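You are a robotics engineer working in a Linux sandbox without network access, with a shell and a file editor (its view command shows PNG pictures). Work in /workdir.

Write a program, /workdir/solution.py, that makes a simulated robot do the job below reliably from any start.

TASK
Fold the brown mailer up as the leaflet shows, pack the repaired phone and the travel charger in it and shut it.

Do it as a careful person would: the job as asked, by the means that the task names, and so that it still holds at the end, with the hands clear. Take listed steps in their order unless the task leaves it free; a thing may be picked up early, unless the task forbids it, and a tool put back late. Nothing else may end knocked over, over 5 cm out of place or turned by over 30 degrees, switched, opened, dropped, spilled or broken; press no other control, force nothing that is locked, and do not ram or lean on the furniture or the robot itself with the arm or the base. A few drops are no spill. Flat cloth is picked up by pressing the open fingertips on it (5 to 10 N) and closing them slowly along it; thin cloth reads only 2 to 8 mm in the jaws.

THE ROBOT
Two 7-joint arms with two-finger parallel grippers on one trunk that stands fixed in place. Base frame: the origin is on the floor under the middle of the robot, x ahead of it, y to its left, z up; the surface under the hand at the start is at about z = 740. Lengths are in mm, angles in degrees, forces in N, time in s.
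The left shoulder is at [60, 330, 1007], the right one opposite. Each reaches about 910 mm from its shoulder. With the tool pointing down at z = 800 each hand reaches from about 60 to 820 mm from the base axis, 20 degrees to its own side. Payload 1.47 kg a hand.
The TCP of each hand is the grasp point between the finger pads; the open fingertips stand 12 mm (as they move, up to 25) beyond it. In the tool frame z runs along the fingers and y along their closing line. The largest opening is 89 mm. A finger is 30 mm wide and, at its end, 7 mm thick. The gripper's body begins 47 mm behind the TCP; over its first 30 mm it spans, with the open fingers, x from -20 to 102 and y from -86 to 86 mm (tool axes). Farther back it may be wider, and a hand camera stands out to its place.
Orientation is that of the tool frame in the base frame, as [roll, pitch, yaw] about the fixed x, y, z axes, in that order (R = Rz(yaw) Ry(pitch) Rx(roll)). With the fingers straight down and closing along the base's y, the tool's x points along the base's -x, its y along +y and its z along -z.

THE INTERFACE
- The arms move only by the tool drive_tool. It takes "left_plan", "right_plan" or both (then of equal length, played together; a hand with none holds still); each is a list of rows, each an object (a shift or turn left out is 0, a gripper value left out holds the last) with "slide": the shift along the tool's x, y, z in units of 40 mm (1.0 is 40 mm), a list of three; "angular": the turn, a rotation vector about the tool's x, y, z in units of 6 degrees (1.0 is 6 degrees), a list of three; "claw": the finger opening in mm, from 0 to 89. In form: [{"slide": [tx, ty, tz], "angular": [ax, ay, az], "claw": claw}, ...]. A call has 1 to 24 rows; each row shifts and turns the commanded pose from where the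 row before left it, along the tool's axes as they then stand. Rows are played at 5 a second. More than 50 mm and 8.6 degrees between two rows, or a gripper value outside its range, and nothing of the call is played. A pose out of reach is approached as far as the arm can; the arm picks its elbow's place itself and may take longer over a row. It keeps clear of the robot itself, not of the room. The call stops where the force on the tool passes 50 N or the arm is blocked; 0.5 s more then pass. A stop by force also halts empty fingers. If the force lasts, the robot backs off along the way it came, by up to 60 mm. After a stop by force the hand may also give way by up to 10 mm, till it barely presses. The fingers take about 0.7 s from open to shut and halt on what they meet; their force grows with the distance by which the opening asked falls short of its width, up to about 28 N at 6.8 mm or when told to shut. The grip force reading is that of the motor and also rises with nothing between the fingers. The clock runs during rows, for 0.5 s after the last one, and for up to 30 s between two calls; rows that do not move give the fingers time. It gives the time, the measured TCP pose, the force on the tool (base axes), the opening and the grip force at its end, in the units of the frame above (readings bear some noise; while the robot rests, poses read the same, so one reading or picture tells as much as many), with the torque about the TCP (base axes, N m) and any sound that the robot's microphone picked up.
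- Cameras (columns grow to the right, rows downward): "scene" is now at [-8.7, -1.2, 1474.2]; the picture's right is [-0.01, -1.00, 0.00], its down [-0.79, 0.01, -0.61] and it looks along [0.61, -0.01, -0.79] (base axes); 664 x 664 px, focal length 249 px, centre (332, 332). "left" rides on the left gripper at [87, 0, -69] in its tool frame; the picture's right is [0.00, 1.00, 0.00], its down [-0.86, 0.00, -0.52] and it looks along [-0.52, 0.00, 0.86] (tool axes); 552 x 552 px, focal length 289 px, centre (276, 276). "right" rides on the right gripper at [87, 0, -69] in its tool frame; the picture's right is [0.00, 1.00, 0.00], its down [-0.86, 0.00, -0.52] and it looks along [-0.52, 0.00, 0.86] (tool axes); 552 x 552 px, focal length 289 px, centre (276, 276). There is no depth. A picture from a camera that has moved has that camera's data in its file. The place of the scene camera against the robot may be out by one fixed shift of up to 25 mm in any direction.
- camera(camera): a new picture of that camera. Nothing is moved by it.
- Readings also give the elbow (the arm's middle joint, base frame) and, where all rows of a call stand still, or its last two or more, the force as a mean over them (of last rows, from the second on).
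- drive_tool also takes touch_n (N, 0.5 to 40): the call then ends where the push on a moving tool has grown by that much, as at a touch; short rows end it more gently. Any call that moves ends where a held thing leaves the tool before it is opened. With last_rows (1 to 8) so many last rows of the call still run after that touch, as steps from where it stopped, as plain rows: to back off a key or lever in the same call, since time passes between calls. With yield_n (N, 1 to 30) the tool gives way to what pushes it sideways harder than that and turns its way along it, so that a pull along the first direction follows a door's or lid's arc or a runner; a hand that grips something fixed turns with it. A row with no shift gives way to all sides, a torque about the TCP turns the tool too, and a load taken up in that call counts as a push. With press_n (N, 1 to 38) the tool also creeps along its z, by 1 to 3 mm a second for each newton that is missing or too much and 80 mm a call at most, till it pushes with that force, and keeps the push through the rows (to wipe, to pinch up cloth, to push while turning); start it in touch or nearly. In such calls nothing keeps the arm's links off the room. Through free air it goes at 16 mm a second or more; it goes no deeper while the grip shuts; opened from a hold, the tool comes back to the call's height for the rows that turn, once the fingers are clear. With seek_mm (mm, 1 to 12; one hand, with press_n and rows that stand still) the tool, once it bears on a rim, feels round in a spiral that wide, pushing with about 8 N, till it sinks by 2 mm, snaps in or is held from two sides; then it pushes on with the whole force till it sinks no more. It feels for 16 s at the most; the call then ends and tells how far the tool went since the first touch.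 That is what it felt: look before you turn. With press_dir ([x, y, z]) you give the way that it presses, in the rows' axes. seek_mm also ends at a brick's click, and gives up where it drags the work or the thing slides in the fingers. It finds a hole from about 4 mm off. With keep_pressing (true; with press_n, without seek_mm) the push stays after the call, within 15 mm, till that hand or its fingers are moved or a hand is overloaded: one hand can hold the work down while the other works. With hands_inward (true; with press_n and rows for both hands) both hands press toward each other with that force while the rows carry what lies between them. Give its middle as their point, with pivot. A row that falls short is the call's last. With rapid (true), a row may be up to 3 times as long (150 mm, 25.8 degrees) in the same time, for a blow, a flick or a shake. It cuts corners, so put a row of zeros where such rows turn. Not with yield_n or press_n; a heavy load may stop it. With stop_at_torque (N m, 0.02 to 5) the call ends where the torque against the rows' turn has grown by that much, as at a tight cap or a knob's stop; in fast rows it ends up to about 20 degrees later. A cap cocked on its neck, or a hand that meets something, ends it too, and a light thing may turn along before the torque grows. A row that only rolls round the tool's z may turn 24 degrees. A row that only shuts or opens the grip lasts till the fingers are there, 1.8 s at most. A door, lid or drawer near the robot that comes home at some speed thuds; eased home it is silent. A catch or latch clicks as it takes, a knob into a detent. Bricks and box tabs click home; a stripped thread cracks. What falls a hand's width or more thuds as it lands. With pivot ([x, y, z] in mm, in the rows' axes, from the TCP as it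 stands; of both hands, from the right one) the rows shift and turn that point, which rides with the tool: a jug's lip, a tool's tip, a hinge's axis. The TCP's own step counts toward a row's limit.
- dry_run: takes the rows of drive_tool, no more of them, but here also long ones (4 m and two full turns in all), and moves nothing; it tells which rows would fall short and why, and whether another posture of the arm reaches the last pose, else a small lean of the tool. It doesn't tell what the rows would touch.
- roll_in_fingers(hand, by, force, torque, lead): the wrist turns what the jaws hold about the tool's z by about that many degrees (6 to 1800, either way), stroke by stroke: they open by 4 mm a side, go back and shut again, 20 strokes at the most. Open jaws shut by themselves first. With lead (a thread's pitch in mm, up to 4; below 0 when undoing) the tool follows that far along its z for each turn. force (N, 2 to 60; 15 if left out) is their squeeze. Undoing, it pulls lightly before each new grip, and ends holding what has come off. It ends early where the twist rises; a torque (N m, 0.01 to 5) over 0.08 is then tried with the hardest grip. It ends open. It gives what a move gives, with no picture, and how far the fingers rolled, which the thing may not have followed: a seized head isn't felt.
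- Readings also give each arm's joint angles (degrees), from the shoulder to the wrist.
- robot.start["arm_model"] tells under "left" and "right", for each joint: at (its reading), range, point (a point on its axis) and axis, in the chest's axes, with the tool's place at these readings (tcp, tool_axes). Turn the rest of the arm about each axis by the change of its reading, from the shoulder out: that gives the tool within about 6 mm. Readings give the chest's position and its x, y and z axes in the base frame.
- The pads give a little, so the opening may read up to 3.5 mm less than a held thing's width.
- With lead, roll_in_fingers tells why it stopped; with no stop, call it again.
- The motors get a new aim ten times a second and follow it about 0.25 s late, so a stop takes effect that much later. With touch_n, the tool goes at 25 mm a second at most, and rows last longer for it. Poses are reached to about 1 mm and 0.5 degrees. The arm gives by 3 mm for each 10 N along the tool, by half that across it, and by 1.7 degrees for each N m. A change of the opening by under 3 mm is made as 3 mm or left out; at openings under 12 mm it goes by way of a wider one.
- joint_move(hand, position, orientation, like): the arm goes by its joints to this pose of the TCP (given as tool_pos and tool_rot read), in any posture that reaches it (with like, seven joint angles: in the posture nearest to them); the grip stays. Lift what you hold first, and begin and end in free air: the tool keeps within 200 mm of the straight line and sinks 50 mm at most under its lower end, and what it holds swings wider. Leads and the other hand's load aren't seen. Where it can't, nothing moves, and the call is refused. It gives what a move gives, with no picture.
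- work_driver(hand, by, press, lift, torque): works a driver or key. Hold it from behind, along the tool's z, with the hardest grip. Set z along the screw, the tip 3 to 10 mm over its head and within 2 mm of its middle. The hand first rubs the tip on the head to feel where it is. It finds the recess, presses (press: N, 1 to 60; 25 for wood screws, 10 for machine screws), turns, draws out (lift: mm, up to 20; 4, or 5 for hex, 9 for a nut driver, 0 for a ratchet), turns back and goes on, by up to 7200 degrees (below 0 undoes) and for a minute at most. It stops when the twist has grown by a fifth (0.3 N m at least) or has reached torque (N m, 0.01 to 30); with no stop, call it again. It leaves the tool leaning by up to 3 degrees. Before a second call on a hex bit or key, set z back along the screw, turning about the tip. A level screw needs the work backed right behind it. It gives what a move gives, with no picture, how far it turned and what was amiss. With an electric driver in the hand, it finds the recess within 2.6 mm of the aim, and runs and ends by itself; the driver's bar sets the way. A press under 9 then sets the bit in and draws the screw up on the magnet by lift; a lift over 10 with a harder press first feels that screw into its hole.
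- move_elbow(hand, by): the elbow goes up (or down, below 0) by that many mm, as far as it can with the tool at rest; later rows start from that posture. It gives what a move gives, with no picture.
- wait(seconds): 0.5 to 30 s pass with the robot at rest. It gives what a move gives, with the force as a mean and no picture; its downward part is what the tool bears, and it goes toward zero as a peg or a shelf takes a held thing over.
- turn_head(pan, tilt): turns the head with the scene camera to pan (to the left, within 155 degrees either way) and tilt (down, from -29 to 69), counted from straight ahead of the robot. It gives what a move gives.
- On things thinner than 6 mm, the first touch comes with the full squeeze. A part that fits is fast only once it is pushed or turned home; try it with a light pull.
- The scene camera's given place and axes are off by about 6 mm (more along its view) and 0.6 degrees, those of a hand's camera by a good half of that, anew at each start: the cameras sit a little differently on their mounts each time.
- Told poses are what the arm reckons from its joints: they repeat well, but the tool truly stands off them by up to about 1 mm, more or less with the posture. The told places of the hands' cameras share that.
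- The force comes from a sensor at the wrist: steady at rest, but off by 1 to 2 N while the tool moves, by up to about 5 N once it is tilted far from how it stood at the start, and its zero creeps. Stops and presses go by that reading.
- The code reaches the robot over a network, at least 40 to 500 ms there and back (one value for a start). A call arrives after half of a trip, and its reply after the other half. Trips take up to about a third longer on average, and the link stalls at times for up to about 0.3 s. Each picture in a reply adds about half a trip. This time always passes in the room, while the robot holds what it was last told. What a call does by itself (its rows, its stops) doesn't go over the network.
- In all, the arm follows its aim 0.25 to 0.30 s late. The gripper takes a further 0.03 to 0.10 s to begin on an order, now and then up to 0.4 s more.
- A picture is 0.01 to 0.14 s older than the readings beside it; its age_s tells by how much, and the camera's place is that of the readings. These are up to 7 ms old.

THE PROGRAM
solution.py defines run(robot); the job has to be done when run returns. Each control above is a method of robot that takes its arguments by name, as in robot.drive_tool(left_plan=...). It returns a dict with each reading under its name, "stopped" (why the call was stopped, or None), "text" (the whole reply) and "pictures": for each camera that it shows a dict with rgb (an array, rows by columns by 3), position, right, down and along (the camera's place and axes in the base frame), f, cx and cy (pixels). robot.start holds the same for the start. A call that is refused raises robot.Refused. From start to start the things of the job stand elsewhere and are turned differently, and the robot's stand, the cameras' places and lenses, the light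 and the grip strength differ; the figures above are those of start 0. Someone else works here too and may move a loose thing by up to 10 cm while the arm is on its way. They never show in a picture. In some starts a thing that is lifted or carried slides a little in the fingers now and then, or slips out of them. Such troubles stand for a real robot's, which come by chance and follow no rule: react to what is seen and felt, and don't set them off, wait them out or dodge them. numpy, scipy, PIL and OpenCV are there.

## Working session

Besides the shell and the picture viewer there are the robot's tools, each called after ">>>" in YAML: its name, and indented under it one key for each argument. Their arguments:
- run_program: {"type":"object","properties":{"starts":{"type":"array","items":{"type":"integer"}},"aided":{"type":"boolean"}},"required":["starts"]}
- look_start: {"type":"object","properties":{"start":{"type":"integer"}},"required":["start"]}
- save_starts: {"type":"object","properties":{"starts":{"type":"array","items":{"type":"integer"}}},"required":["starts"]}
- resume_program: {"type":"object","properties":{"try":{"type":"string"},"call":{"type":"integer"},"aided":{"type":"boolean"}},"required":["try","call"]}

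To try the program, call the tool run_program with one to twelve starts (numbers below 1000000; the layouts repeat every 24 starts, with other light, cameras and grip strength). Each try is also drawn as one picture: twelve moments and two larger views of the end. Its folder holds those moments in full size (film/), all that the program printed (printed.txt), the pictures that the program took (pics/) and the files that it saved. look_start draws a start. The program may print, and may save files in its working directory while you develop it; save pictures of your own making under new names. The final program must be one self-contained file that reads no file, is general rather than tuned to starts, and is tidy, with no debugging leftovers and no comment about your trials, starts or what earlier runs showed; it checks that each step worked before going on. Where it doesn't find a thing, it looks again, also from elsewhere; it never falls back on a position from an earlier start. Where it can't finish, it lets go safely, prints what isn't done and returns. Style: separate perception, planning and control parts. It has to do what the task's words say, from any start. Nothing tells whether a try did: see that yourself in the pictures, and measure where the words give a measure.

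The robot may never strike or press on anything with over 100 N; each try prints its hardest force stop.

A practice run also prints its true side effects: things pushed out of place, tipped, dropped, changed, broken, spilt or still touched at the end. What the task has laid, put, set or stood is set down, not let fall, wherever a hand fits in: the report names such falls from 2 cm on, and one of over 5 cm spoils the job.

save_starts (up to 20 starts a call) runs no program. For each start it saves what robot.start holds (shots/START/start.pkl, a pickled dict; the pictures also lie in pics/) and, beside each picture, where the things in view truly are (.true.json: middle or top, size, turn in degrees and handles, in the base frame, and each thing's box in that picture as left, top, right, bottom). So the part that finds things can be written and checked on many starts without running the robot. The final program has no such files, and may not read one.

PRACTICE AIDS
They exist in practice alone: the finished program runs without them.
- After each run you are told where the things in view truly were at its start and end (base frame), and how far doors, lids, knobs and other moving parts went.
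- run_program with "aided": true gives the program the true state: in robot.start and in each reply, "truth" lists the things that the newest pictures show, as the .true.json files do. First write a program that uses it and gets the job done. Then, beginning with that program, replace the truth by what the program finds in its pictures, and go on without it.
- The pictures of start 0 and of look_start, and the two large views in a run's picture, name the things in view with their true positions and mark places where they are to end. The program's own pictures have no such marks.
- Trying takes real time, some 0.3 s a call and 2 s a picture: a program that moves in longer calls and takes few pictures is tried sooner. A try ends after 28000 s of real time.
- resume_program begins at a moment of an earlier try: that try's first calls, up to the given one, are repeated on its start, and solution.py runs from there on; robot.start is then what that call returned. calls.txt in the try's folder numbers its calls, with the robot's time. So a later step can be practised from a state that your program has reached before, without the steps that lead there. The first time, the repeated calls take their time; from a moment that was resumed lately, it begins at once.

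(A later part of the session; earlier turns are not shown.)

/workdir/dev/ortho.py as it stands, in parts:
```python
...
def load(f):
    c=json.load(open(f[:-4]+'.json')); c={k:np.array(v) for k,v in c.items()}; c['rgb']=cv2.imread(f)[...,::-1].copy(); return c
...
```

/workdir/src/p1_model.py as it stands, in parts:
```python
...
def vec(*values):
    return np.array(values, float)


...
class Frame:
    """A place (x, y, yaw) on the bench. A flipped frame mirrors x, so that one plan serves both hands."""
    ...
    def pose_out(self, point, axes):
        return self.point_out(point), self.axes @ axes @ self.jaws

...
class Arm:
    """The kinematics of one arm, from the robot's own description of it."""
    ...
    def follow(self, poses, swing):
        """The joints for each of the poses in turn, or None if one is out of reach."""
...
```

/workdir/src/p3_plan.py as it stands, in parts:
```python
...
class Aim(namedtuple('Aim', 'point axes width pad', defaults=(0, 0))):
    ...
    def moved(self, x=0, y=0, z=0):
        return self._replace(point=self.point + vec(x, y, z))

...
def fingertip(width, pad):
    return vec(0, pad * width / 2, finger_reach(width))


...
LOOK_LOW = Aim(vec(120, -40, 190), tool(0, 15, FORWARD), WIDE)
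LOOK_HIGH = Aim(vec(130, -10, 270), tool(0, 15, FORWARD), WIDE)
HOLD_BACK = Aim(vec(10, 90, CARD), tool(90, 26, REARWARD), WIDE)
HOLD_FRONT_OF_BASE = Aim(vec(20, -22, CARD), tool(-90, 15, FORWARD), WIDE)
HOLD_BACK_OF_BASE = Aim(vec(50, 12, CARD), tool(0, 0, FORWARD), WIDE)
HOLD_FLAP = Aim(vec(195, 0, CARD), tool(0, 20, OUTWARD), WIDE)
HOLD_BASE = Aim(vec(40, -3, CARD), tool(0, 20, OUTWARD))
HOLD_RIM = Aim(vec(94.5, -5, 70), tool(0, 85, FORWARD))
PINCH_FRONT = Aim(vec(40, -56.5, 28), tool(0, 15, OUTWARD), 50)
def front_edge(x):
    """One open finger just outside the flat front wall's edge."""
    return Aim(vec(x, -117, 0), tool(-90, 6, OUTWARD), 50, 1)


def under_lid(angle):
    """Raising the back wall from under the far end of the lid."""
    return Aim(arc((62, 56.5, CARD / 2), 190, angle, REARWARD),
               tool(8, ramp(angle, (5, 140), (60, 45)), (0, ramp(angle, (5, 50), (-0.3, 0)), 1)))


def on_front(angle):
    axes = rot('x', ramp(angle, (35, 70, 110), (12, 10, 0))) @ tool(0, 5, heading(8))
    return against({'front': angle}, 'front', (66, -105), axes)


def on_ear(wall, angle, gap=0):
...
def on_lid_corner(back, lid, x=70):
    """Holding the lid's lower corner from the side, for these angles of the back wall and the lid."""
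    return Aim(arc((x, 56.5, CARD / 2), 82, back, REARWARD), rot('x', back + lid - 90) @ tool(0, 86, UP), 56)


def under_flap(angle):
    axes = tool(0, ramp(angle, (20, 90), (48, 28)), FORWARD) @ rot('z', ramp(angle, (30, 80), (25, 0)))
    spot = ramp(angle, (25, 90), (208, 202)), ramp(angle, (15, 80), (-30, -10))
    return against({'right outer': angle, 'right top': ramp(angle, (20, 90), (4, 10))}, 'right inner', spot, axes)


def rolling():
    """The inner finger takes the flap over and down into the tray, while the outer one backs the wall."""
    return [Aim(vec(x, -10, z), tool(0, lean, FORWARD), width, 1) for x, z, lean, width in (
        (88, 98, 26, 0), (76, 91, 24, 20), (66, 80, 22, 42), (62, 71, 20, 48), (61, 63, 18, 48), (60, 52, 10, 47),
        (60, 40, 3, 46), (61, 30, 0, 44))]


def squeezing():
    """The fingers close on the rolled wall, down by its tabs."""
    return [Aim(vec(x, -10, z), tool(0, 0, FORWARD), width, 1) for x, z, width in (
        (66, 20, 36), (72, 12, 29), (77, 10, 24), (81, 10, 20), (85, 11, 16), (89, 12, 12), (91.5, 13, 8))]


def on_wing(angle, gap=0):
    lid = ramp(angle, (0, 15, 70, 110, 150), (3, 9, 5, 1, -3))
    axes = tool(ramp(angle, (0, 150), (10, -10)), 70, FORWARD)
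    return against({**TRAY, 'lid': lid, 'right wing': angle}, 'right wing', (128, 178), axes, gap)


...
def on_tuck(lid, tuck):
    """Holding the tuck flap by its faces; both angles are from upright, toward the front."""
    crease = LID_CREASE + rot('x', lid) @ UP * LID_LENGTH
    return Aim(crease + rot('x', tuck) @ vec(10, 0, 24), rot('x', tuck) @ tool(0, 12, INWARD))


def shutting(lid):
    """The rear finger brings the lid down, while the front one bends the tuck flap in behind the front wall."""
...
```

View /workdir/start0/pics/000_scene.png

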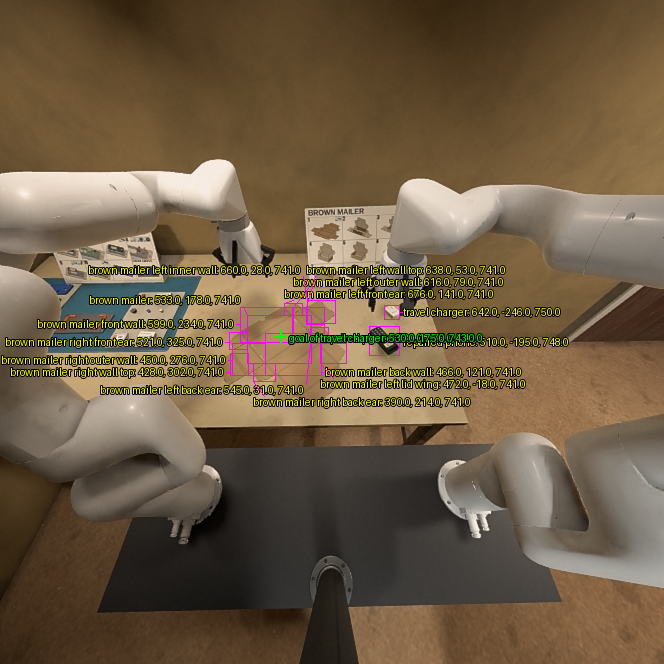

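```bash
cd /workdir; cat dev/lib1.py; cat dev/ortho.py; cat dev/mont.py
```

```text
import numpy as np, time, json
from scipy.spatial.transform import Rotation as Rot
from kin import Arm
from lib0 import rot,D,V,tipz,toolR,aim,sph,mirror
np.set_printoptions(precision=1,suppress=True,linewidth=200)
H={'l':'left','r':'right'}
def ang_between(A,B): return np.degrees(np.linalg.norm(Rot.from_matrix(A.T@B).as_rotvec()))
class Bot:
    def __init__(s,robot,resume=False):
        s.robot=robot; s.r=robot.start; s.T={}; s.upd(robot.start); s.n=0
        if 'left_tool_pos' not in s.r or resume: s.call('wait',seconds=.5); s.cam('scene')
        s.w={h:s.r[h+'_grip_width'] for h in H.values()}
        s.zero={h:np.zeros(3) for h in H.values()}; s.cmd={}
        for h in H.values(): s.sync(h)
        import pickle; s.model=pickle.load(open('/workdir/shots/0/start.pkl','rb'))
        s.setframe()
    def setframe(s):
        m=s.T['brown mailer']; s.o,s.B=V(m['centre'][0],m['centre'][1],740), rot('z',m['yaw'])
    def upd(s,r):
        if 'left_tool_pos' in r: s.r=r
        for t in r.get('truth',[]) or []: s.T[t['name'].replace('brown mailer ','')]=t
        s.last=r
        for l in r['text'].split('\n'):
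            if any(k in l for k in('sound','click','thud','microphone')): print('   SOUND',l[:150])
        return r
    def pose(s,h): return np.array(s.r[h+'_tool_pos']), Rot.from_euler('xyz',s.r[h+'_tool_rot'],degrees=True).as_matrix()
    def Fw(s,h): return np.array(s.r[h+'_contact_force'])-s.zero[h]
    def F(s,h): return s.B.T@s.Fw(h)
    def tare(s,h): s.zero[h]=np.array(s.r[h+'_contact_force'])
    def call(s,name,**k):
        s.n+=1
        return s.upd(getattr(s.robot,name)(**k))
    def sync(s,h,load=True):
        p,R=s.pose(h); f=s.Fw(h); s.cmd[h]=(p-(f*.55 if load and np.linalg.norm(f)>2.5 else 0),R)
    def rows(s,p0,R0,p,R,n,w0=None,w=None):
        rv=Rot.from_matrix(R0.T@R).as_rotvec(); rows=[];Rc=R0
        for i in range(n):
            rows.append({'slide':[float(v) for v in Rc.T@(p-p0)/n/40],'angular':[float(v) for v in np.degrees(rv)/n/6]})
            if w is not None and w!=w0: rows[-1]['claw']=float(w)
            Rc=Rc@Rot.from_rotvec(rv/n).as_matrix()
        return rows
    def tcp(s,p,R,off=(0,0,0)):
        R=s.B@R; return s.o+s.B@np.array(p,float)-R@np.array(off,float),R
    def path(s,paths,step=40,astep=8,**k):
        """paths: hand -> list of (p,R,claw) world TCP poses"""
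        hs=list(paths); pts={h:[] for h in hs}; cur={h:s.cmd[h] for h in hs}
        for i in range(len(paths[hs[0]])):
            n=1
            for h in hs:
                p,R,c=paths[h][i]; p0,R0=cur[h]
                n=int(max(n,np.ceil(np.linalg.norm(p-p0)/step),np.ceil(ang_between(R0,R)/astep)))
            for h in hs:
                p,R,c=paths[h][i]; p0,R0=cur[h]; rv=Rot.from_matrix(R0.T@R).as_rotvec()
                pts[h]+=[(p0+(p-p0)*t,R0@Rot.from_rotvec(rv*t).as_matrix(),c) for t in np.arange(1,n+1)/n]; cur[h]=(p,R)
        i=0; N=len(pts[hs[0]]); retries=0
        while i<N:
            plans={}; m=min(24,N-i)
            for h in hs:
                c=s.cmd[h]; rows=[]
                for p,R,w in pts[h][i:i+m]:
                    d=p-c[0]; L=np.linalg.norm(d); p=c[0]+d*min(1,49/max(L,1e-9))
                    rv=Rot.from_matrix(c[1].T@R).as_rotvec(); rv*=min(1,np.radians(8.5)/max(np.linalg.norm(rv),1e-9)); R=c[1]@Rot.from_rotvec(rv).as_matrix()
                    rows+=s.rows(*c,p,R,1,s.w[h],w); c=(p,R)
                    if w is not None: s.w[h]=w
                plans[h]=rows; s.cmd[h]=c
            r=s.call('drive_tool',**{h+'_plan':plans[h] for h in hs},**k)
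            short=[l for l in r['text'].split('\n') if 'out of reach' in l]
            if short: print('  SHORT',short[0][:220],[s.r[h+'_joint angles'] for h in hs]); raise SystemExit
            st=r['stopped']
            if st and 'left the tool' in st and retries<20:
                print('  (left tool)',st[:40]); retries+=1
                for h in hs: s.sync(h,False)
                i+=max(0,int(st.split('row ')[1].split()[0])-1); continue
            if st or short:
                if st and 'as was asked' not in st: print('  STOP',hs,st[:150])
                for h in hs: s.sync(h,not(st and 'now the measured' in st))
                return False
            i+=m
        if 'press_n' in k:
            for h in hs: s.sync(h)
        return True
    def tipoff(s,w,side=0): return V(0,side*w/2,tipz(w))
    def go(s,h,p,R,w=None,side=0,**k): return s.seq(h,[(p,R,w)],side,**k)
    def seq(s,h,wps,side=0,**k): return s.path({h:s.conv(h,wps,side)},**k)
    def conv(s,h,wps,side=0):
        out=[]; w=s.w[h]
        for a in wps:
            c=a[2] if len(a)>2 else None
            if c is not None: w=c
            out.append((*s.tcp(a[0],a[1],s.tipoff(w,side)),c))
        return out
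    def shift(s,h,d,w=None,**k):
        p,R=s.cmd[h]; return s.path({h:[(p+s.B@V(*d),R,w)]},**k)
    def claw(s,h,w): return s.shift(h,(0,0,0),w)
    def where(s,h,side=0,cmd=False):
        p,R=s.cmd[h] if cmd else s.pose(h); return s.B.T@(p+R@s.tipoff(s.r[h+'_grip_width'],side)-s.o)
    def natural(s,h,p,R):
        arm=Arm(s.model,h); sg=-1 if h=='left' else 1
        sh=arm.pt[0]; w=p-R[:,2]*200; az=np.arctan2(*(w-sh)[1::-1]); best=None
        for q7 in (-2,0,2):
          for q5 in (0,-1,1):
            q,ok=arm.ik(p,R,np.array([sg*az,0.3,0,1.8,q5,1.0,q7]))
            if ok:
                c=abs(q[2])+0.3*abs(q[6])+0.3*abs(q[4])
                if best is None or c<best[0]: best=(c,q)
        return None if best is None else np.degrees(best[1])
    def jgo(s,h,p,R,side=0):
        p,R=s.tcp(p,R,s.tipoff(s.w[h],side)); q=s.natural(h,p,R)
        r=s.call('joint_move',hand=h,position=list(map(float,p)),orientation=list(map(float,Rot.from_matrix(R).as_euler('xyz',degrees=True))),like=[float(v) for v in q])
        s.cmd[h]=(p,R)
        if r['stopped']: print('  jgo',h,r['stopped']); s.sync(h)
        s.tare(h)
    def posture(s,h,poses,psis=(0,20,40,55,70)):
        arm=Arm(s.model,h); out=1 if h=='left' else -1; best=None
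        p,R=poses[0]; az=np.arctan2(*(p-R[:,2]*200-arm.pt[0])[1::-1])
        for psi in np.radians(psis):
            q=np.array([-out*az-1.3*np.sign(psi),.1+abs(psi),1.3*np.sign(psi),2.3,-psi,1.0,0]); Q=[]
            x,R0,P,A=arm.fk(q); q[6]=np.arctan2(R[:,0]@R0[:,1],R[:,0]@R0[:,0])*np.sign(A[6]@R0[:,2])
            for pose in poses:
                q,ok=arm.iks(*pose,q,psi); Q.append(q)
                if not ok: break
            if not ok: continue
            Q=np.array(Q); mid=(Q.max(0)+Q.min(0))/2; Q-=np.round((mid-(arm.lo+arm.hi)/2)/2/np.pi)*2*np.pi
            mar=np.minimum(Q-arm.lo,arm.hi-Q).min()
            c=4*max(0,.55-mar)+.4*abs(psi-.35)+2*max(0,.45-Q[:,5].min())
            if getattr(s,'dbg',0)>1: print('   psi',round(np.degrees(psi)),round(c,2),np.degrees(Q.min(0)).round(),np.degrees(Q.max(0)).round())
            if mar>0 and (best is None or c<best[0]): best=(c,Q)
        return None if best is None else np.degrees(best[1])
    def enter(s,h,wps,side=0,psis=(0,20,40,55,70)):
        """joint move to the first waypoint, in a posture that suits all of them"""
        poses=[a[:2] for a in s.conv(h,wps,side)]; A=s.posture(h,poses,psis); p,R=poses[0]
        r=s.call('joint_move',hand=h,position=list(map(float,p)),orientation=list(map(float,Rot.from_matrix(R).as_euler('xyz',degrees=True))),like=[float(v) for v in A[0]])
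        s.cmd[h]=(p,R); s.tare(h)
        if r['stopped']: print('  enter',h,r['stopped']); raise SystemExit
        if getattr(s,'dbg',0): print('  q',A[0].round(),A[len(A)//2].round(),A[-1].round())
    def out(s,h,x=230,z=130):
        p=s.where(h,cmd=True); R=s.B.T@s.cmd[h][1]; sx=1 if h=='right' else -1
        s.seq(h,[(V(p[0],p[1],max(p[2],z)),R),(V(sx*max(x,sx*p[0]),np.clip(p[1],-60,0),max(p[2],z)),R)])
    def cam(s,c): return s.call('camera',camera=c)['pictures'][c]
    def ang(s,n): return s.T[n]['now'] if n in s.T else None
    def show(s,tag='',hs='lr',side=0,only=None):
        m=s.T['brown mailer']; d=s.B.T@(V(*m['centre'])-s.o); dy=(m['yaw']-np.degrees(np.arctan2(s.B[1,0],s.B[0,0]))+180)%360-180
        ab=lambda n:''.join(w[0] for w in n.split()).upper()
        A=getattr(s,'shown',{}); now={ab(n):round(t['now']) for n,t in s.T.items() if 'now' in t}
        ch=' '.join(f'{k}={v}' for k,v in now.items() if A.get(k,0)!=v); s.shown=now
        print(f'[{s.n}] {tag}',*[f'{h}{s.where(H[h],side)} F{s.F(H[h])}' for h in hs],
          (f'box{d[:2]} {dy:.0f}' if np.abs(d[:2]).max()>.9 or abs(dy)>.9 else ''),(f"tilt{m['tilt']}" if m['tilt'] else ''),ch)
    def push(s,h,F,n=3,tol=2):
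        """make the tool push with F (box frame)"""
        for i in range(n):
            e=V(*F)+s.F(h)
            if np.abs(e).max()<tol: break
            s.shift(h,e*.5,step=6)
    def hold(s,h,p,R,w,F,above=30,keep=True):
        p=V(*p)
        s.seq(h,[(p+V(0,0,above),R,w),(p+V(0,0,12),R)]); s.sync(h,False); s.tare(h)
        s.go(h,p+V(0,0,-6),R,touch_n=2,step=4); s.push(h,F,4)
        if keep:
            s.call('drive_tool',**{h+'_plan':[{}]*2},press_n=-F[2],keep_pressing=True,press_dir=[float(v) for v in (s.B@R).T@V(0,0,-1)]); s.sync(h)
    def lift(s,h,dz=40):
        s.push(h,(0,0,-3),1); s.shift(h,(0,0,dz)); s.sync(h,False)
    def drag(s,h,o2,yaw2,at=(0,20,0),az=180,n=20):
        R=toolR(az); p=V(*at)
        s.jgo(h,p+V(0,0,120),R); s.hold(h,p,R,89,(0,0,-n),keep=False); p=s.where(h,cmd=True)
        s.o,s.B=V(*o2,740),rot('z',yaw2); s.go(h,p,R,step=15,astep=4); s.show('dragged',h[0]);s.lift(h,60); s.show('up',''); s.cam('scene'); s.setframe()
import json,cv2,numpy as np,sys
from lib0 import *
def load(f):
    c=json.load(open(f[:-4]+'.json')); c={k:np.array(v) for k,v in c.items()}; c['rgb']=cv2.imread(f)[...,::-1].copy(); return c
def proj(c,P):
    d=P-c['position']; z=d@c['along']; return np.stack([c['cx']+c['f']*(d@c['right'])/z,c['cy']+c['f']*(d@c['down'])/z],-1)
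def ortho(c,o,B,x0,x1,y0,y1,s,z=2.7):
    X,Y=np.meshgrid(np.arange(x0,x1,1/s),np.arange(y1,y0,-1/s))
    P=np.stack([X,Y,X*0+z],-1)@B.T+o
    uv=(proj(c,P)-0.5).astype(np.float32)
    return cv2.remap(c['rgb'],uv[...,0],uv[...,1],cv2.INTER_CUBIC)
if __name__=='__main__':
    import glob
    fs=sorted(glob.glob('/workdir/runs/006_start9/pics/*t.png'))[2:7]
    o,B=V(566,38,740),rot('z',-69)
    im=ortho(load(fs[0]),o,B,0,240,-130,130,4); im2=ortho(load(fs[4]),o,B,-160,20,30,290,4)
    for I,x0,y1 in((im,0,130),(im2,-160,290)):
        for x in range(-240,240,20):
            for y in range(-140,300,20):
                cv2.circle(I,((x-x0)*4,(y1-y)*4),1,(0,0,255),-1)
                if x%40==0 and y%40==0: cv2.putText(I,f'{x},{y}',((x-x0)*4+2,(y1-y)*4-2),0,0.35,(0,0,255))
    cv2.imwrite('/workdir/dev/a.png',np.hstack([im,im2])[...,::-1])
import sys
from PIL import Image, ImageDraw
out=sys.argv[1]; cols=int(sys.argv[2]); sz=int(sys.argv[3]); fs=sys.argv[4:]
ims=[Image.open(f).convert('RGB') for f in fs]
h=int(sz*ims[0].height/ims[0].width)
im=Image.new('RGB',(cols*sz,((len(fs)+cols-1)//cols)*h))
for i,(f,a) in enumerate(zip(fs,ims)):
    a=a.resize((sz,h),Image.LANCZOS); ImageDraw.Draw(a).text((3,3),f.split('/')[-1][:-4],fill=(255,255,0))
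    im.paste(a,((i%cols)*sz,(i//cols)*h))
im.save(out)
```

```bash
cd /workdir; ls runs | tail -5; ls runs/$(ls runs | tail -1); ls shots/3 shots/3/pics; cat shots/3/pics/000_scene.true.json | head -c 1800; echo; cat shots/3/pics/000_scene.json; cat dev/model.py | sed -n 40,96p
```

```text
055_start9
056_start9
057_start21
057_start33
057_start57
calls.txt
film
film.png
pics
printed.txt
solution.py
shots/3:
pics
start.pkl

shots/3/pics:
000_left.json
000_left.png
000_left.true.json
000_right.json
000_right.png
000_right.true.json
000_scene.json
000_scene.png
000_scene.true.json
{"time_s": 0.0, "things": [{"name": "brown mailer", "centre": [529.0, 218.0, 741.0], "size": [196.0, 113.0, 3.0], "yaw": 60.0, "tilt": 0, "foot_top_z": [740.0, 743.0], "box": [270, 314, 336, 365]}, {"name": "repaired phone", "centre": [509.0, -77.0, 748.0], "size": [49.0, 114.0, 16.0], "yaw": -32.0, "tilt": 0, "foot_top_z": [740.0, 756.0], "box": [373, 340, 411, 371]}, {"name": "brown mailer inside", "top": [526.0, 220.0, 743.0], "size": [152.0, 86.0], "yaw": 60.0}, {"name": "travel charger", "centre": [723.0, 188.0, 750.0], "size": [38.0, 52.0, 20.0], "yaw": 41.0, "tilt": 0, "foot_top_z": [740.0, 760.0], "box": [314, 291, 330, 304]}, {"name": "brown mailer right lid wing", "centre": [434.0, 399.0, 741.0], "handles": [[435.0, 423.0, 741.0]], "moves": "turns", "axis": [0.87, -0.5, 0.0], "pivot": [425.0, 378.0, 741.0], "now": 0.0, "shut_open": [90.0, 0.0], "box": [227, 345, 257, 367]}, {"name": "brown mailer right back ear", "centre": [515.0, 364.0, 741.0], "handles": [[528.0, 379.0, 741.0]], "moves": "turns", "axis": [0.87, -0.5, 0.0], "pivot": [501.0, 344.0, 741.0], "now": 0.0, "shut_open": [90.0, 0.0], "box": [250, 327, 269, 345]}, {"name": "brown mailer lid", "centre": [380.0, 304.0, 741.0], "moves":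 "turns", "axis": [0.5, 0.87, 0.0], "pivot": [428.0, 276.0, 741.0], "now": -0.0, "shut_open": [90.0, 0.0], "box": [230, 346, 296, 403]}, {"name": "brown mailer back wall", "centre": [454.0, 261.0, 741.0], "moves": "turns", "axis": [0.5, 0.87, 0.0], "pivot": [480.0, 246.0, 741.0], "now": -0.0, "shut_open": [90.0, 0.0], "box": [256, 334, 312, 378]}, {"name": "brown mailer tuck flap", "centre": [309.0, 345.0, 741.0], "handles": [[292.0, 354.0, 741.0]], "moves": "turns", "axis": [0.5, 0.87, 0.0], "pivot": [332.0, 331.0, 741.0], "now": -0.0, "shut_open": [90.0, 0.0], "box": [21
{"position": [-7.6, 16.5, 1477.3], "right": [0.1727, -0.985, 0.0], "down": [-0.7627, -0.1337, -0.6327], "along": [0.6232, 0.1093, -0.7744], "f": 273.5, "cx": 332.0, "cy": 332.0, "age_s": 0.052}        out['tip'+nm]=extr(m([(h,t-11),(h,t),(h+6.5,t),(h+7,t-11)]),np.linspace(-15,15,9))
        out['fin'+nm]=extr(m([(h,t-11),(h,t-43),(h+13,t-43),(h+13,t-11)]),np.linspace(-15,15,7))
        out['lnk'+nm]=np.vstack([extr(m([(h+13,t-43),(h+18,t-48),E,(45,-95)]),(-8,0,8)),extr(m([(h+8,t-45),(h+18,t-48),(25,-50)]),(-19,0,19))])
    ring=lambda x,y,z:np.vstack([seg(a,b,5) for a,b in zip([(-x,-y,z),(x,-y,z),(x,y,z),(-x,y,z)],[(x,-y,z),(x,y,z),(-x,y,z),(-x,-y,z)])])
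    out['body']=np.vstack([ring(x,45,-48) for x in (0,10,20)]+[ring(np.interp(z,(-160,-110,-77,-48),(38,36,21,20)),50 if z>-130 else 43,z) for z in range(-52,-260,-6)])
    out['cam']=np.vstack([ring(15,16,z)+V(87,0,0) for z in range(-90,-54,5)]+[seg((30,0,-85),(80,0,-85))])
    out['pod']=np.vstack([ring(13,20,z)+V(-42,0,0) for z in range(-130,-79,5)])
    return out
def pdist(P,R,t,poly):
    Q=(P-t)@R; a=np.array(poly,float); b=np.roll(a,-1,0); d=b-a
    q=Q[:,None,:2]-a; u=np.clip((q*d).sum(-1)/(d*d).sum(-1),0,1); e=np.linalg.norm(q-u[...,None]*d,axis=-1).min(1)
    cr=d[:,0]*q[...,1]-d[:,1]*q[...,0]; ins=(cr>=0).all(1)|(cr<=0).all(1)
    return np.hypot(np.where(ins,0,e),Q[:,2])-T/2
def placed(p,R,w,side=0):
    o=V(*p)-R@V(0,side*w/2,tipz(w)); return {k:v@R.T+o for k,v in hand(w).items()}
def clear(p,R,w,A,side=0,lim=6):
    H=placed(p,R,w,side); F=frames(A); out=[]
    for k,P in H.items():
        if P[:,2].min()<lim: out.append((P[:,2].min(),k,'tab'))
        for n in S:
            d=pdist(P,*F[n],S[n][3]).min()
            if d<lim: out.append((d,k,n))
    return ' '.join(f'{k}/{n}:{d:.0f}' for d,k,n in sorted(out))
M=pickle.load(open('/workdir/shots/0/start.pkl','rb')); ARM={h:Arm(M,h) for h in('left','right')}
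def reach(h,p,R,w=0,side=0,o=(420,0),yaw=-90,q0=None):
    B=rot('z',yaw); Rw=B@R; pw=V(*o,740)+B@V(*p)-Rw@V(0,side*w/2,tipz(w)); arm=ARM[h]; sg=-1 if h=='left' else 1
    az=np.arctan2(*(pw-Rw[:,2]*200-arm.pt[0])[1::-1]); best=None
    for q7 in (-2,0,2):
        for q5 in (0,-1,1):
            q,ok=arm.ik(pw,Rw,np.array([sg*az,0.3,0,1.8,q5,1.0,q7]),it=60)
            if ok:
                c=abs(q[2])+0.3*abs(q[6])+0.3*abs(q[4])
                if best is None or c<best[0]: best=(c,q)
    return None if best is None else np.degrees(best[1]).round().astype(int)
def render(A,hands,az=-60,el=30,s=1.2,sz=420,c=(40,20,70)):
    a,e=np.radians([az,el]); f=-V(np.cos(a)*np.cos(e),np.sin(a)*np.cos(e),np.sin(e)); r=np.cross(f,V(0,0,1)); r/=np.linalg.norm(r); u=np.cross(r,f)
    pts=[];col=[]
    for n,(R,t) in frames(A).items():
        poly=np.array(S[n][3],np.float32); lo,hi=poly.min(0),poly.max(0); X,Y=np.meshgrid(np.arange(lo[0],hi[0],.6/s),np.arange(lo[1],hi[1],.6/s)); P=np.c_[X.ravel(),Y.ravel()]
        d=np.roll(poly,-1,0)-poly; q=P[:,None]-poly; cr=(d[:,0]*q[...,1]-d[:,1]*q[...,0])/np.linalg.norm(d,axis=1); m=(cr>=0).all(1)|(cr<=0).all(1)
        ed=np.abs(cr[m]).min(1)<1/s; sh=.55+.45*abs(R[:,2]@V(.3,-.5,.8))
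        pts.append(np.c_[P[m],np.zeros(m.sum())]@R.T+t); col.append(np.where(ed[:,None],V(30,40,60),(V(110,160,210) if R[:,2]@f<0 else V(70,120,190))*sh))
    for H in hands:
        for k,P in H.items():
            for dd in (0,.8):
              for de in (0,.8):
                pts.append(P+r*dd/s+u*de/s); col.append(np.tile(V(0,0,255) if 'tip' in k else V(0,0,0) if k[:3] in('fin','lnk') else V(200,90,0),(len(P),1)))
    P=np.vstack(pts)-V(*c); C=np.vstack(col); o=np.argsort(-(P@f)); x=(P@r*s+sz/2).astype(int)[o]; y=(sz/2-P@u*s).astype(int)[o]; ok=(x>=0)&(x<sz)&(y>=0)&(y<sz)
    im=np.full((sz,sz,3),245,np.uint8); im[y[ok],x[ok]]=C[o][ok]; return im
def inside(Q,poly):
    a=np.array(poly,float); d=np.roll(a,-1,0)-a; q=Q[:,None,:2]-a; cr=d[:,0]*q[...,1]-d[:,1]*q[...,0]
    return (cr>=0).all(1)|(cr<=0).all(1)
def touch(A,n,uv,R,w=0,side=0,gap=0):
    """fingertip place at which the hand just touches the outer face of panel n near its point uv"""
    Rp,t=frames(A)[n]; p=Rp@V(*uv,0)+t
    Q=(np.vstack([v for k,v in placed(p,R,w,side).items() if k[:3] in('tip','fin')])-t)@Rp; m=inside(Q,S[n][3])
    return p-Rp[:,2]*(Q[m,2].max()+T/2+gap)
```

```bash
cd /workdir; ls runs/056_start9/pics | tail -20; ls runs/056_start9/pics | wc -l; for d in runs/*; do echo -n "$d:$(ls $d/pics 2>/dev/null| grep -c 't.png') "; done; python3 dev/mont.py dev/m0.png 3 552 shots/0/pics/000_left.png shots/5/pics/000_right.png shots/7/pics/000_left.png shots/12/pics/000_left.png shots/15/pics/000_right.png shots/20/pics/000_left.png
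```

```text
525_scene.json
525_scene.png
536_left.json
536_left.png
542_left.json
542_left.png
6
runs/003_start11:10 runs/004_start9:7 runs/005_start9:2 runs/006_start9:13 runs/007_start9:2 runs/008_start9:7 runs/009_start9:3 runs/010_start9:3 runs/011_start9:2 runs/012_start9:2 runs/013_start9:2 runs/014_start9:3 runs/015_start9:5 runs/016_start9:2 runs/017_start9:2 runs/018_start9:2 runs/019_start9:2 runs/020_start9:0 runs/021_start9:0 runs/022_start9:2 runs/023_start9:2 runs/024_start9:1 runs/025_start9:2 runs/026_start9:2 runs/027_start9:2 runs/028_start9:0 runs/029_start9:1 runs/030_start9:2 runs/031_start9:2 runs/032_start9:2 runs/033_start9:2 runs/034_start9:0 runs/035_start9:0 runs/036_start9:2 runs/037_start9:0 runs/038_start9:1 runs/039_start9:0 runs/040_start9:1 runs/041_start9:1 runs/042_start9:2 runs/043_start9:2 runs/044_start9:0 runs/045_start9:2 runs/046_start9:0 runs/047_start9:0 runs/048_start9:6 runs/049_start9:0 runs/050_start9:0 runs/051_start9:0 runs/052_start9:0 runs/053_start9:0 runs/054_start9:2 runs/055_start9:2 runs/056_start9:2 runs/057_start21:2 runs/057_start33:2 runs/057_start57:2 
```

View /workdir/dev/m0.png

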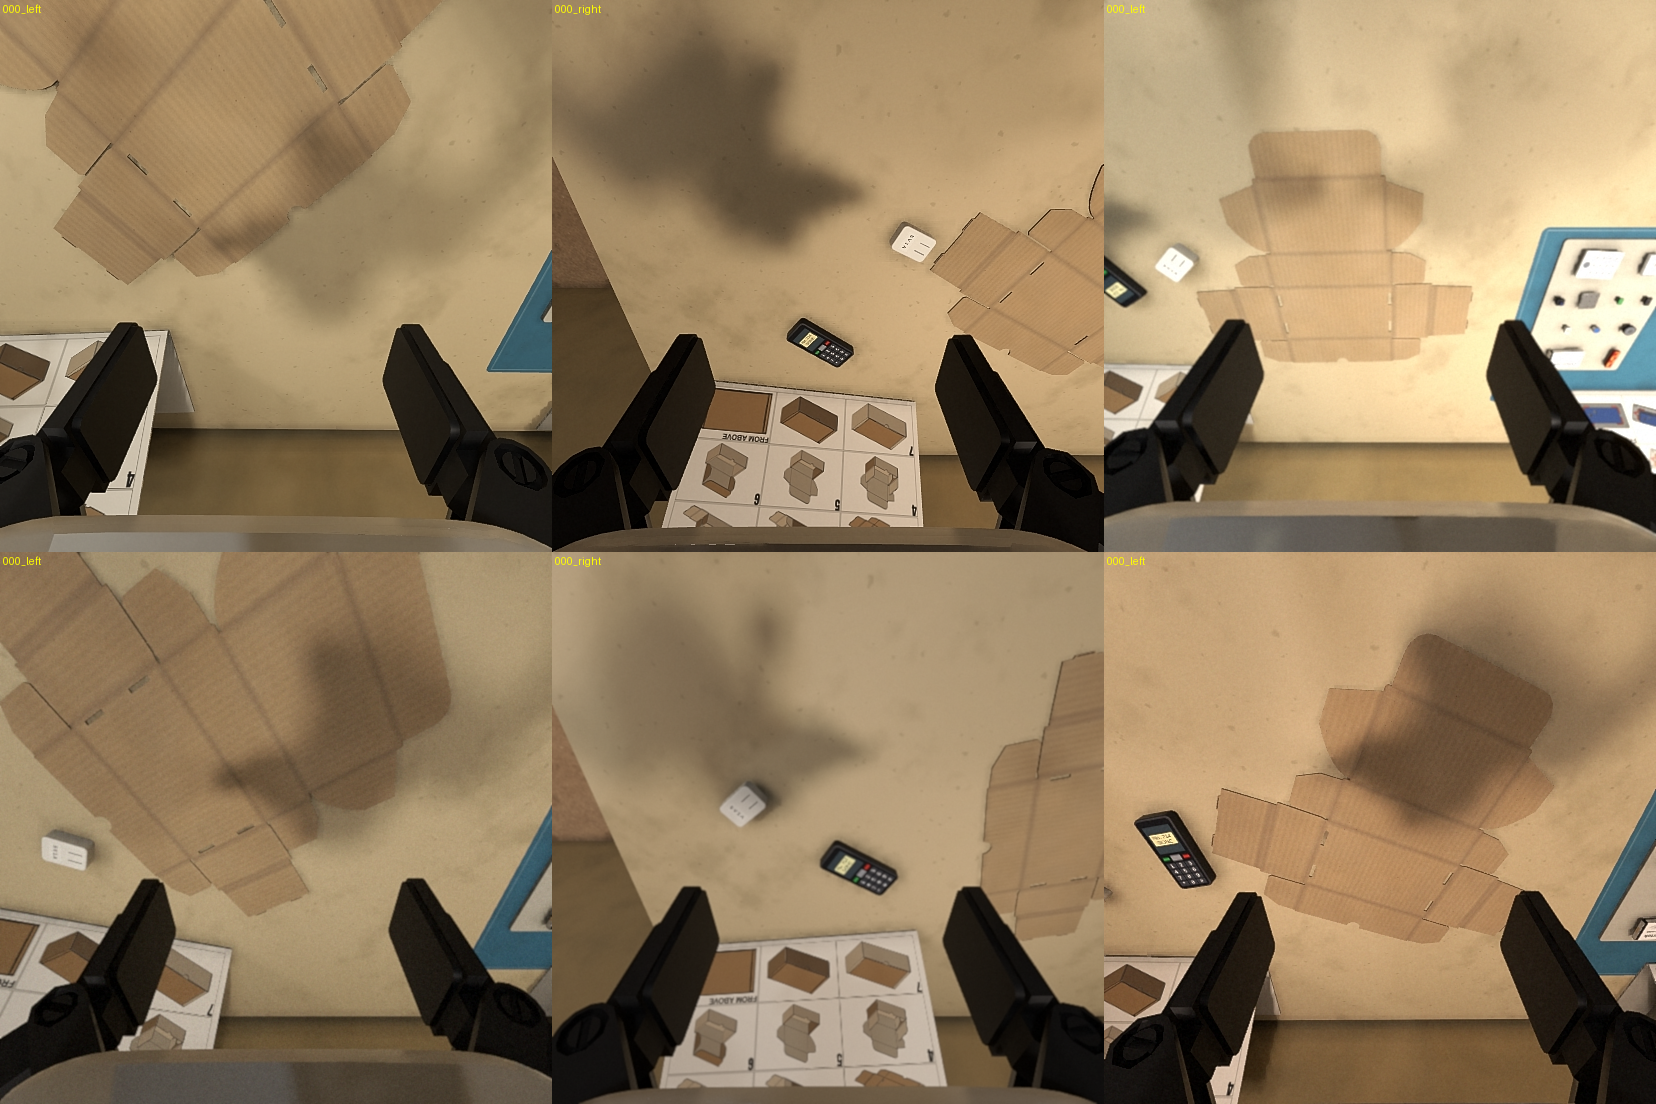

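```bash
cd /workdir; cat > dev/t5.py <<'EOF'
import pickle,numpy as np,json
np.set_printoptions(precision=0,suppress=True,linewidth=200)
exec(open('/workdir/src/p1_model.py').read()+open('/workdir/src/p3_plan.py').read())
S=pickle.load(open('/workdir/shots/0/start.pkl','rb'))
arm=Arm(S,'right')
print(arm.low,arm.high)
def cost(aims,x,sw=(0,20,40,55,70)):
    F=Frame((x,0,-90)); P=[F.pose_out(a.point-a.axes@fingertip(a.width,a.pad),a.axes) for a in aims]
    out=[]
    for s in sw:
        p=arm.follow(P,s)
        out.append('  - ' if p is None else '%4d'%np.minimum(p-arm.low,arm.high-p).min())
    return ' '.join(out)
A=lambda a:a._replace(point=vec(270,-30,170))
sets={'look':[A(LOOK_LOW),LOOK_LOW],'lookhi':[A(LOOK_HIGH),LOOK_HIGH],'holdback':[A(HOLD_BACK),HOLD_BACK],'hfob':[A(HOLD_FRONT_OF_BASE),HOLD_FRONT_OF_BASE],'hbob':[A(HOLD_BACK_OF_BASE),HOLD_BACK_OF_BASE],
'flap':[A(HOLD_FLAP),HOLD_FLAP],'base':[A(HOLD_BASE),HOLD_BASE],'rim':[A(HOLD_RIM),HOLD_RIM],'pf':[A(PINCH_FRONT),PINCH_FRONT],
'edge':[A(front_edge(30)),front_edge(30),front_edge(30).moved(0,87,150)],'lid':[A(under_lid(7))]+[under_lid(a) for a in (7,40,90,140)],
'front':[A(on_front(36))]+[on_front(a) for a in (36,90,145)],'ears':[A(on_ear('back',0))]+[on_ear(w,a) for w in('back','front') for a in (0,70,152)],
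'corner':[A(on_lid_corner(80,0)),on_lid_corner(80,0),on_lid_corner(88,0)],'side':[A(under_flap(21))]+[under_flap(a) for a in (21,60,90)]+rolling()+squeezing()[-1:],
'wing':[A(on_wing(0))]+[on_wing(a) for a in (0,70,160)],'tuck':[on_tuck(0,0)._replace(point=vec(270,0,260)),on_tuck(0,0),on_tuck(-37,32),on_tuck(-75,65)],
'shut':[shutting(-48)._replace(point=vec(220,120,170))]+[shutting(a) for a in (-48,0,42,70,96)]}
for k,v in sets.items(): print('%9s'%k,' | '.join(cost(v,x) for x in (435,450,470)))
# gaps
for s in range(24):
    T={t['name']:t for f in('scene','left','right') for t in json.load(open(f'/workdir/shots/{s}/pics/000_{f}.true.json'))['things']}
    g=lambda n:(T[n]['centre'][:2],T[n]['yaw']) if n in T else None
    print(s,g('brown mailer'),g('repaired phone'),g('travel charger'))
EOF
python3 dev/t5.py
```

```text
[-175. -116. -175.   -3. -175.  -95. -175.] [175. 118. 175. 181. 175. 178. 175.]
     look  -14    2   20   31   38 |  -14    2   20   31   39 |  -14    2   20   30   39
   lookhi  -14    2   20   31   38 |  -14    2   20   31   39 |  -14    2   20   30   39
 holdback   60   60   54   46   38 |   61   58   51   45   37 |   56   54   48   42   35
     hfob    9   23   26   27   28 |    8   26   28   30   31 |    8   28   32   33   34
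     hbob    4   21   35   40   41 |    4   21   35   42   44 |    3   20   35   43   45
     flap   34   32   34   33   28 |   37   35   37   34   29 |   41   40   40   36   30
     base   36   34   19   10    6 |   38   37   22   12    8 |   42   41   25   15   11
      rim   46   45   40   29   16 |   49   48   39   28   16 |   53   50   39   28   16
       pf   35   33    9    2   -1 |   38   36   12    4    0 |   42   39   15    7    3
     edge   25   -1  -12  -15  -17 |   28    1  -10  -13  -15 |   30    4   -7  -11  -12
      lid   12   24   22   23   25 |   13   24   25   26   28 |   14   25   29   29   29
    front   18   -8  -13  -14  -13 |   22   -5  -11  -12  -11 |   26   -2   -8   -9   -8
     ears   24    9  -34  -11    1 |   27    8  -32  -11    2 |   30    7  -29  -10    2
   corner   17   18   24   32   39 |   18   20   26   33   38 |   20   22   28   35   37
     side  -39  -31   -6   19   32 |  -38  -30   -6   19   33 |  -36  -28   -5   19   33
     wing   39   38   26   15    0 |   42   37   26   14    0 |   43   36   25   13    0
     tuck   33   31   29   25   20 |   32   32   29   25   20 |   31   31   28   25   20
     shut   39   43   44   44   44 |   41   44   46   46   46 |   44   47   48   49   48
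0 ([533.0, 178.0], 130.0) ([510.0, -195.0], 122.0) ([642.0, -246.0], -57.0)
1 ([632.0, 253.0], 73.0) ([464.0, -83.0], -96.0) ([638.0, -163.0], 82.0)
2 ([570.0, 177.0], 158.0) ([485.0, -219.0], -79.0) ([681.0, -76.0], -15.0)
3 ([529.0, 218.0], 60.0) ([509.0, -77.0], -32.0) ([723.0, 188.0], 41.0)
4 ([612.0, 110.0], 50.0) ([668.0, -153.0], 25.0) ([818.0, -129.0], -115.0)
5 ([643.0, 255.0], 60.0) ([718.0, -128.0], 142.0) ([526.0, -1.0], -27.0)
6 ([436.0, 89.0], 153.0) ([682.0, -110.0], -14.0) ([586.0, -128.0], 127.0)
7 ([639.0, 150.0], 92.0) ([558.0, -204.0], -59.0) ([534.0, -80.0], 42.0)
8 ([643.0, 116.0], 52.0) ([458.0, -85.0], -96.0) ([714.0, -131.0], 28.0)
9 ([566.0, 38.0], -69.0) ([728.0, -282.0], 112.0) ([763.0, -177.0], -32.0)
10 ([638.0, 250.0], 89.0) ([514.0, -142.0], -24.0) ([747.0, -53.0], -27.0)
11 ([576.0, 214.0], 14.0) ([495.0, -155.0], 116.0) ([727.0, -194.0], 8.0)
12 ([623.0, 78.0], 29.0) ([699.0, -265.0], -5.0) ([714.0, -73.0], -22.0)
13 ([628.0, 87.0], 118.0) ([601.0, -320.0], -55.0) ([741.0, -281.0], 93.0)
14 ([600.0, 158.0], -2.0) ([523.0, -145.0], 114.0) ([669.0, -191.0], -179.0)
15 ([589.0, 95.0], 13.0) ([648.0, -198.0], 149.0) ([540.0, -352.0], 40.0)
16 ([627.0, 138.0], 15.0) ([494.0, -167.0], 52.0) ([646.0, -129.0], -176.0)
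17 ([631.0, 375.0], 51.0) ([668.0, -3.0], -71.0) ([791.0, -143.0], -4.0)
18 ([573.0, 185.0], 62.0) ([702.0, -280.0], -57.0) ([662.0, -112.0], 51.0)
19 ([571.0, 170.0], -11.0) ([443.0, -127.0], -176.0) ([693.0, -82.0], 12.0)
20 ([629.0, 130.0], 67.0) ([584.0, -138.0], 101.0) ([654.0, -297.0], 128.0)
21 ([476.0, 113.0], -106.0) ([597.0, -118.0], -150.0) ([696.0, -123.0], 169.0)
22 ([519.0, -28.0], 53.0) ([657.0, -266.0], -173.0) ([747.0, -335.0], -50.0)
23 ([528.0, 207.0], 126.0) ([535.0, -122.0], -58.0) ([734.0, -118.0], 59.0)
```

```bash
cd /workdir; ls src; python3 - <<'EOF'
import pickle
S=pickle.load(open('/workdir/shots/0/start.pkl','rb'))
print(S.keys()); print(S['text'][:1500]); print({k:(type(v),getattr(v,'shape',v)) for k,v in S['pictures']['left'].items()})
EOF
cat runs/057_start21/printed.txt | tail -8; tail -3 runs/057_start33/printed.txt; head -20 runs/057_start33/calls.txt; tail -3 runs/057_start33/calls.txt; grep -h SOUND runs/*/printed.txt | sort | uniq -c | sort -rn | head
```

```text
p1_model.py
p3_plan.py
p4_control.py
dict_keys(['stopped', 'text', 'time_s', 'left_tool_pos', 'left_tool_rot', 'left_contact_force', 'left_ft_torque', 'left_grip_width', 'left_finger_force', 'left_joint angles', 'left_elbow', 'right_tool_pos', 'right_tool_rot', 'right_contact_force', 'right_ft_torque', 'right_grip_width', 'right_finger_force', 'right_joint angles', 'right_elbow', 'chest position', 'chest axes', 'head pan, tilt', 'pictures', 'arm_model'])
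time_s: 0.0
left_tool_pos: [594.3, 229.3, 989.2]
left_tool_rot: [-180.0, 0.1, -180.0]
left_contact_force: [0.0, 0.0, 0.0]
left_ft_torque: [0.0, 0.0, 0.0]
left_grip_width: 88.8
left_finger_force: 0.0
left_joint angles: [-24.7, 17.1, 40.8, 96.3, -11.7, 71.0, -161.3]
left_elbow: [187.0, 350.7, 1275.1]
right_tool_pos: [433.6, -161.3, 1009.7]
right_tool_rot: [180.0, 0.0, -180.0]
right_contact_force: [0.0, 0.0, 0.0]
right_ft_torque: [0.0, 0.0, 0.0]
right_grip_width: 88.8
right_finger_force: 0.1
right_joint angles: [83.0, -21.9, -51.2, 122.8, -17.8, 72.2, -140.5]
right_elbow: [90.9, -413.2, 1291.1]
chest position: [0.1, 0.0, 1007.0]
chest axes: [[1.0, -0.0002, 0.0], [0.0002, 1.0, 0.0], [0.0, 0.0, 1.0]]
head pan, tilt: [-0.7, 52.6]
{'position': (<class 'numpy.ndarray'>, (3,)), 'right': (<class 'numpy.ndarray'>, (3,)), 'down': (<class 'numpy.ndarray'>, (3,)), 'along': (<class 'numpy.ndarray'>, (3,)), 'f': (<class 'float'>, 289.4), 'cx': (<class 'float'>, 276.0), 'cy': (<class 'float'>, 276.0), 'age_s': (<class 'float'>, 0.025), 'rgb': (<class 'numpy.ndarray'>, (552, 552, 3))}
[8] pressed l[-244.3  111.3    2.1] F[-0.7 -7.  14.9] r[126.1 -11.5   2.7] F[ 3.6 -5.4 13.5] box[-58.9  49.7] -18  
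[9] dragged l[-195.9    8.3    2.4] F[-4.2  5.6 14. ] r[191.    2.    2.7] F[-3.4 -2.1 11.7] box[-13.4  13.7] -4  
[10] up box[-13.5  11.7] -3  
  box [440.  66. 740.] -91.0
[20] hold l[ 4.9 87.8  6.4] F[-0.9  5.8 32. ]   
[28] preload r[  29.4 -117.     0.3] F[-0.6 -9.5  2.7]   
  SHORT right hand out of reach, approached as far as the arm can: row 2 (row 2: the arm would meet the other arm; short by 3.0 mm and 0.0 degrees) [[38.5, 11.1, 7.4, 112.9, -6.8, 52.8, 140.6]]
[84] rest   LBE=-1 BW=80 L=1 RBE=-1 TF=2
[98] hold l[-43.9  12.4   2.3] F[-1.7  5.6 35.7] box[-1. -2.] 0  
  SHORT right hand out of reach, approached as far as the arm can: row 5 (row 5: the arm would meet the other arm; short by 4.0 mm and 0.0 degrees) [[31.4, -10.0, 17.7, 147.0, -2.1, 38.8, 139.4]]
1 1.5 s drive_tool
2 5.8 s joint_move
3 6.9 s drive_tool
4 8.5 s drive_tool
5 12.7 s joint_move
6 14.0 s drive_tool
7 15.4 s drive_tool
8 17.0 s drive_tool
9 22.6 s drive_tool
10 25.8 s drive_tool
11 27.2 s drive_tool
12 27.5 s camera
13 28.6 s drive_tool
14 29.8 s joint_move
15 31.0 s drive_tool
16 32.0 s drive_tool
17 33.2 s joint_move
18 34.3 s drive_tool
19 35.7 s drive_tool
20 37.3 s drive_tool
98 191.8 s drive_tool
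99 198.6 s joint_move
100 200.4 s drive_tool
      4    SOUND heard: click, click
```

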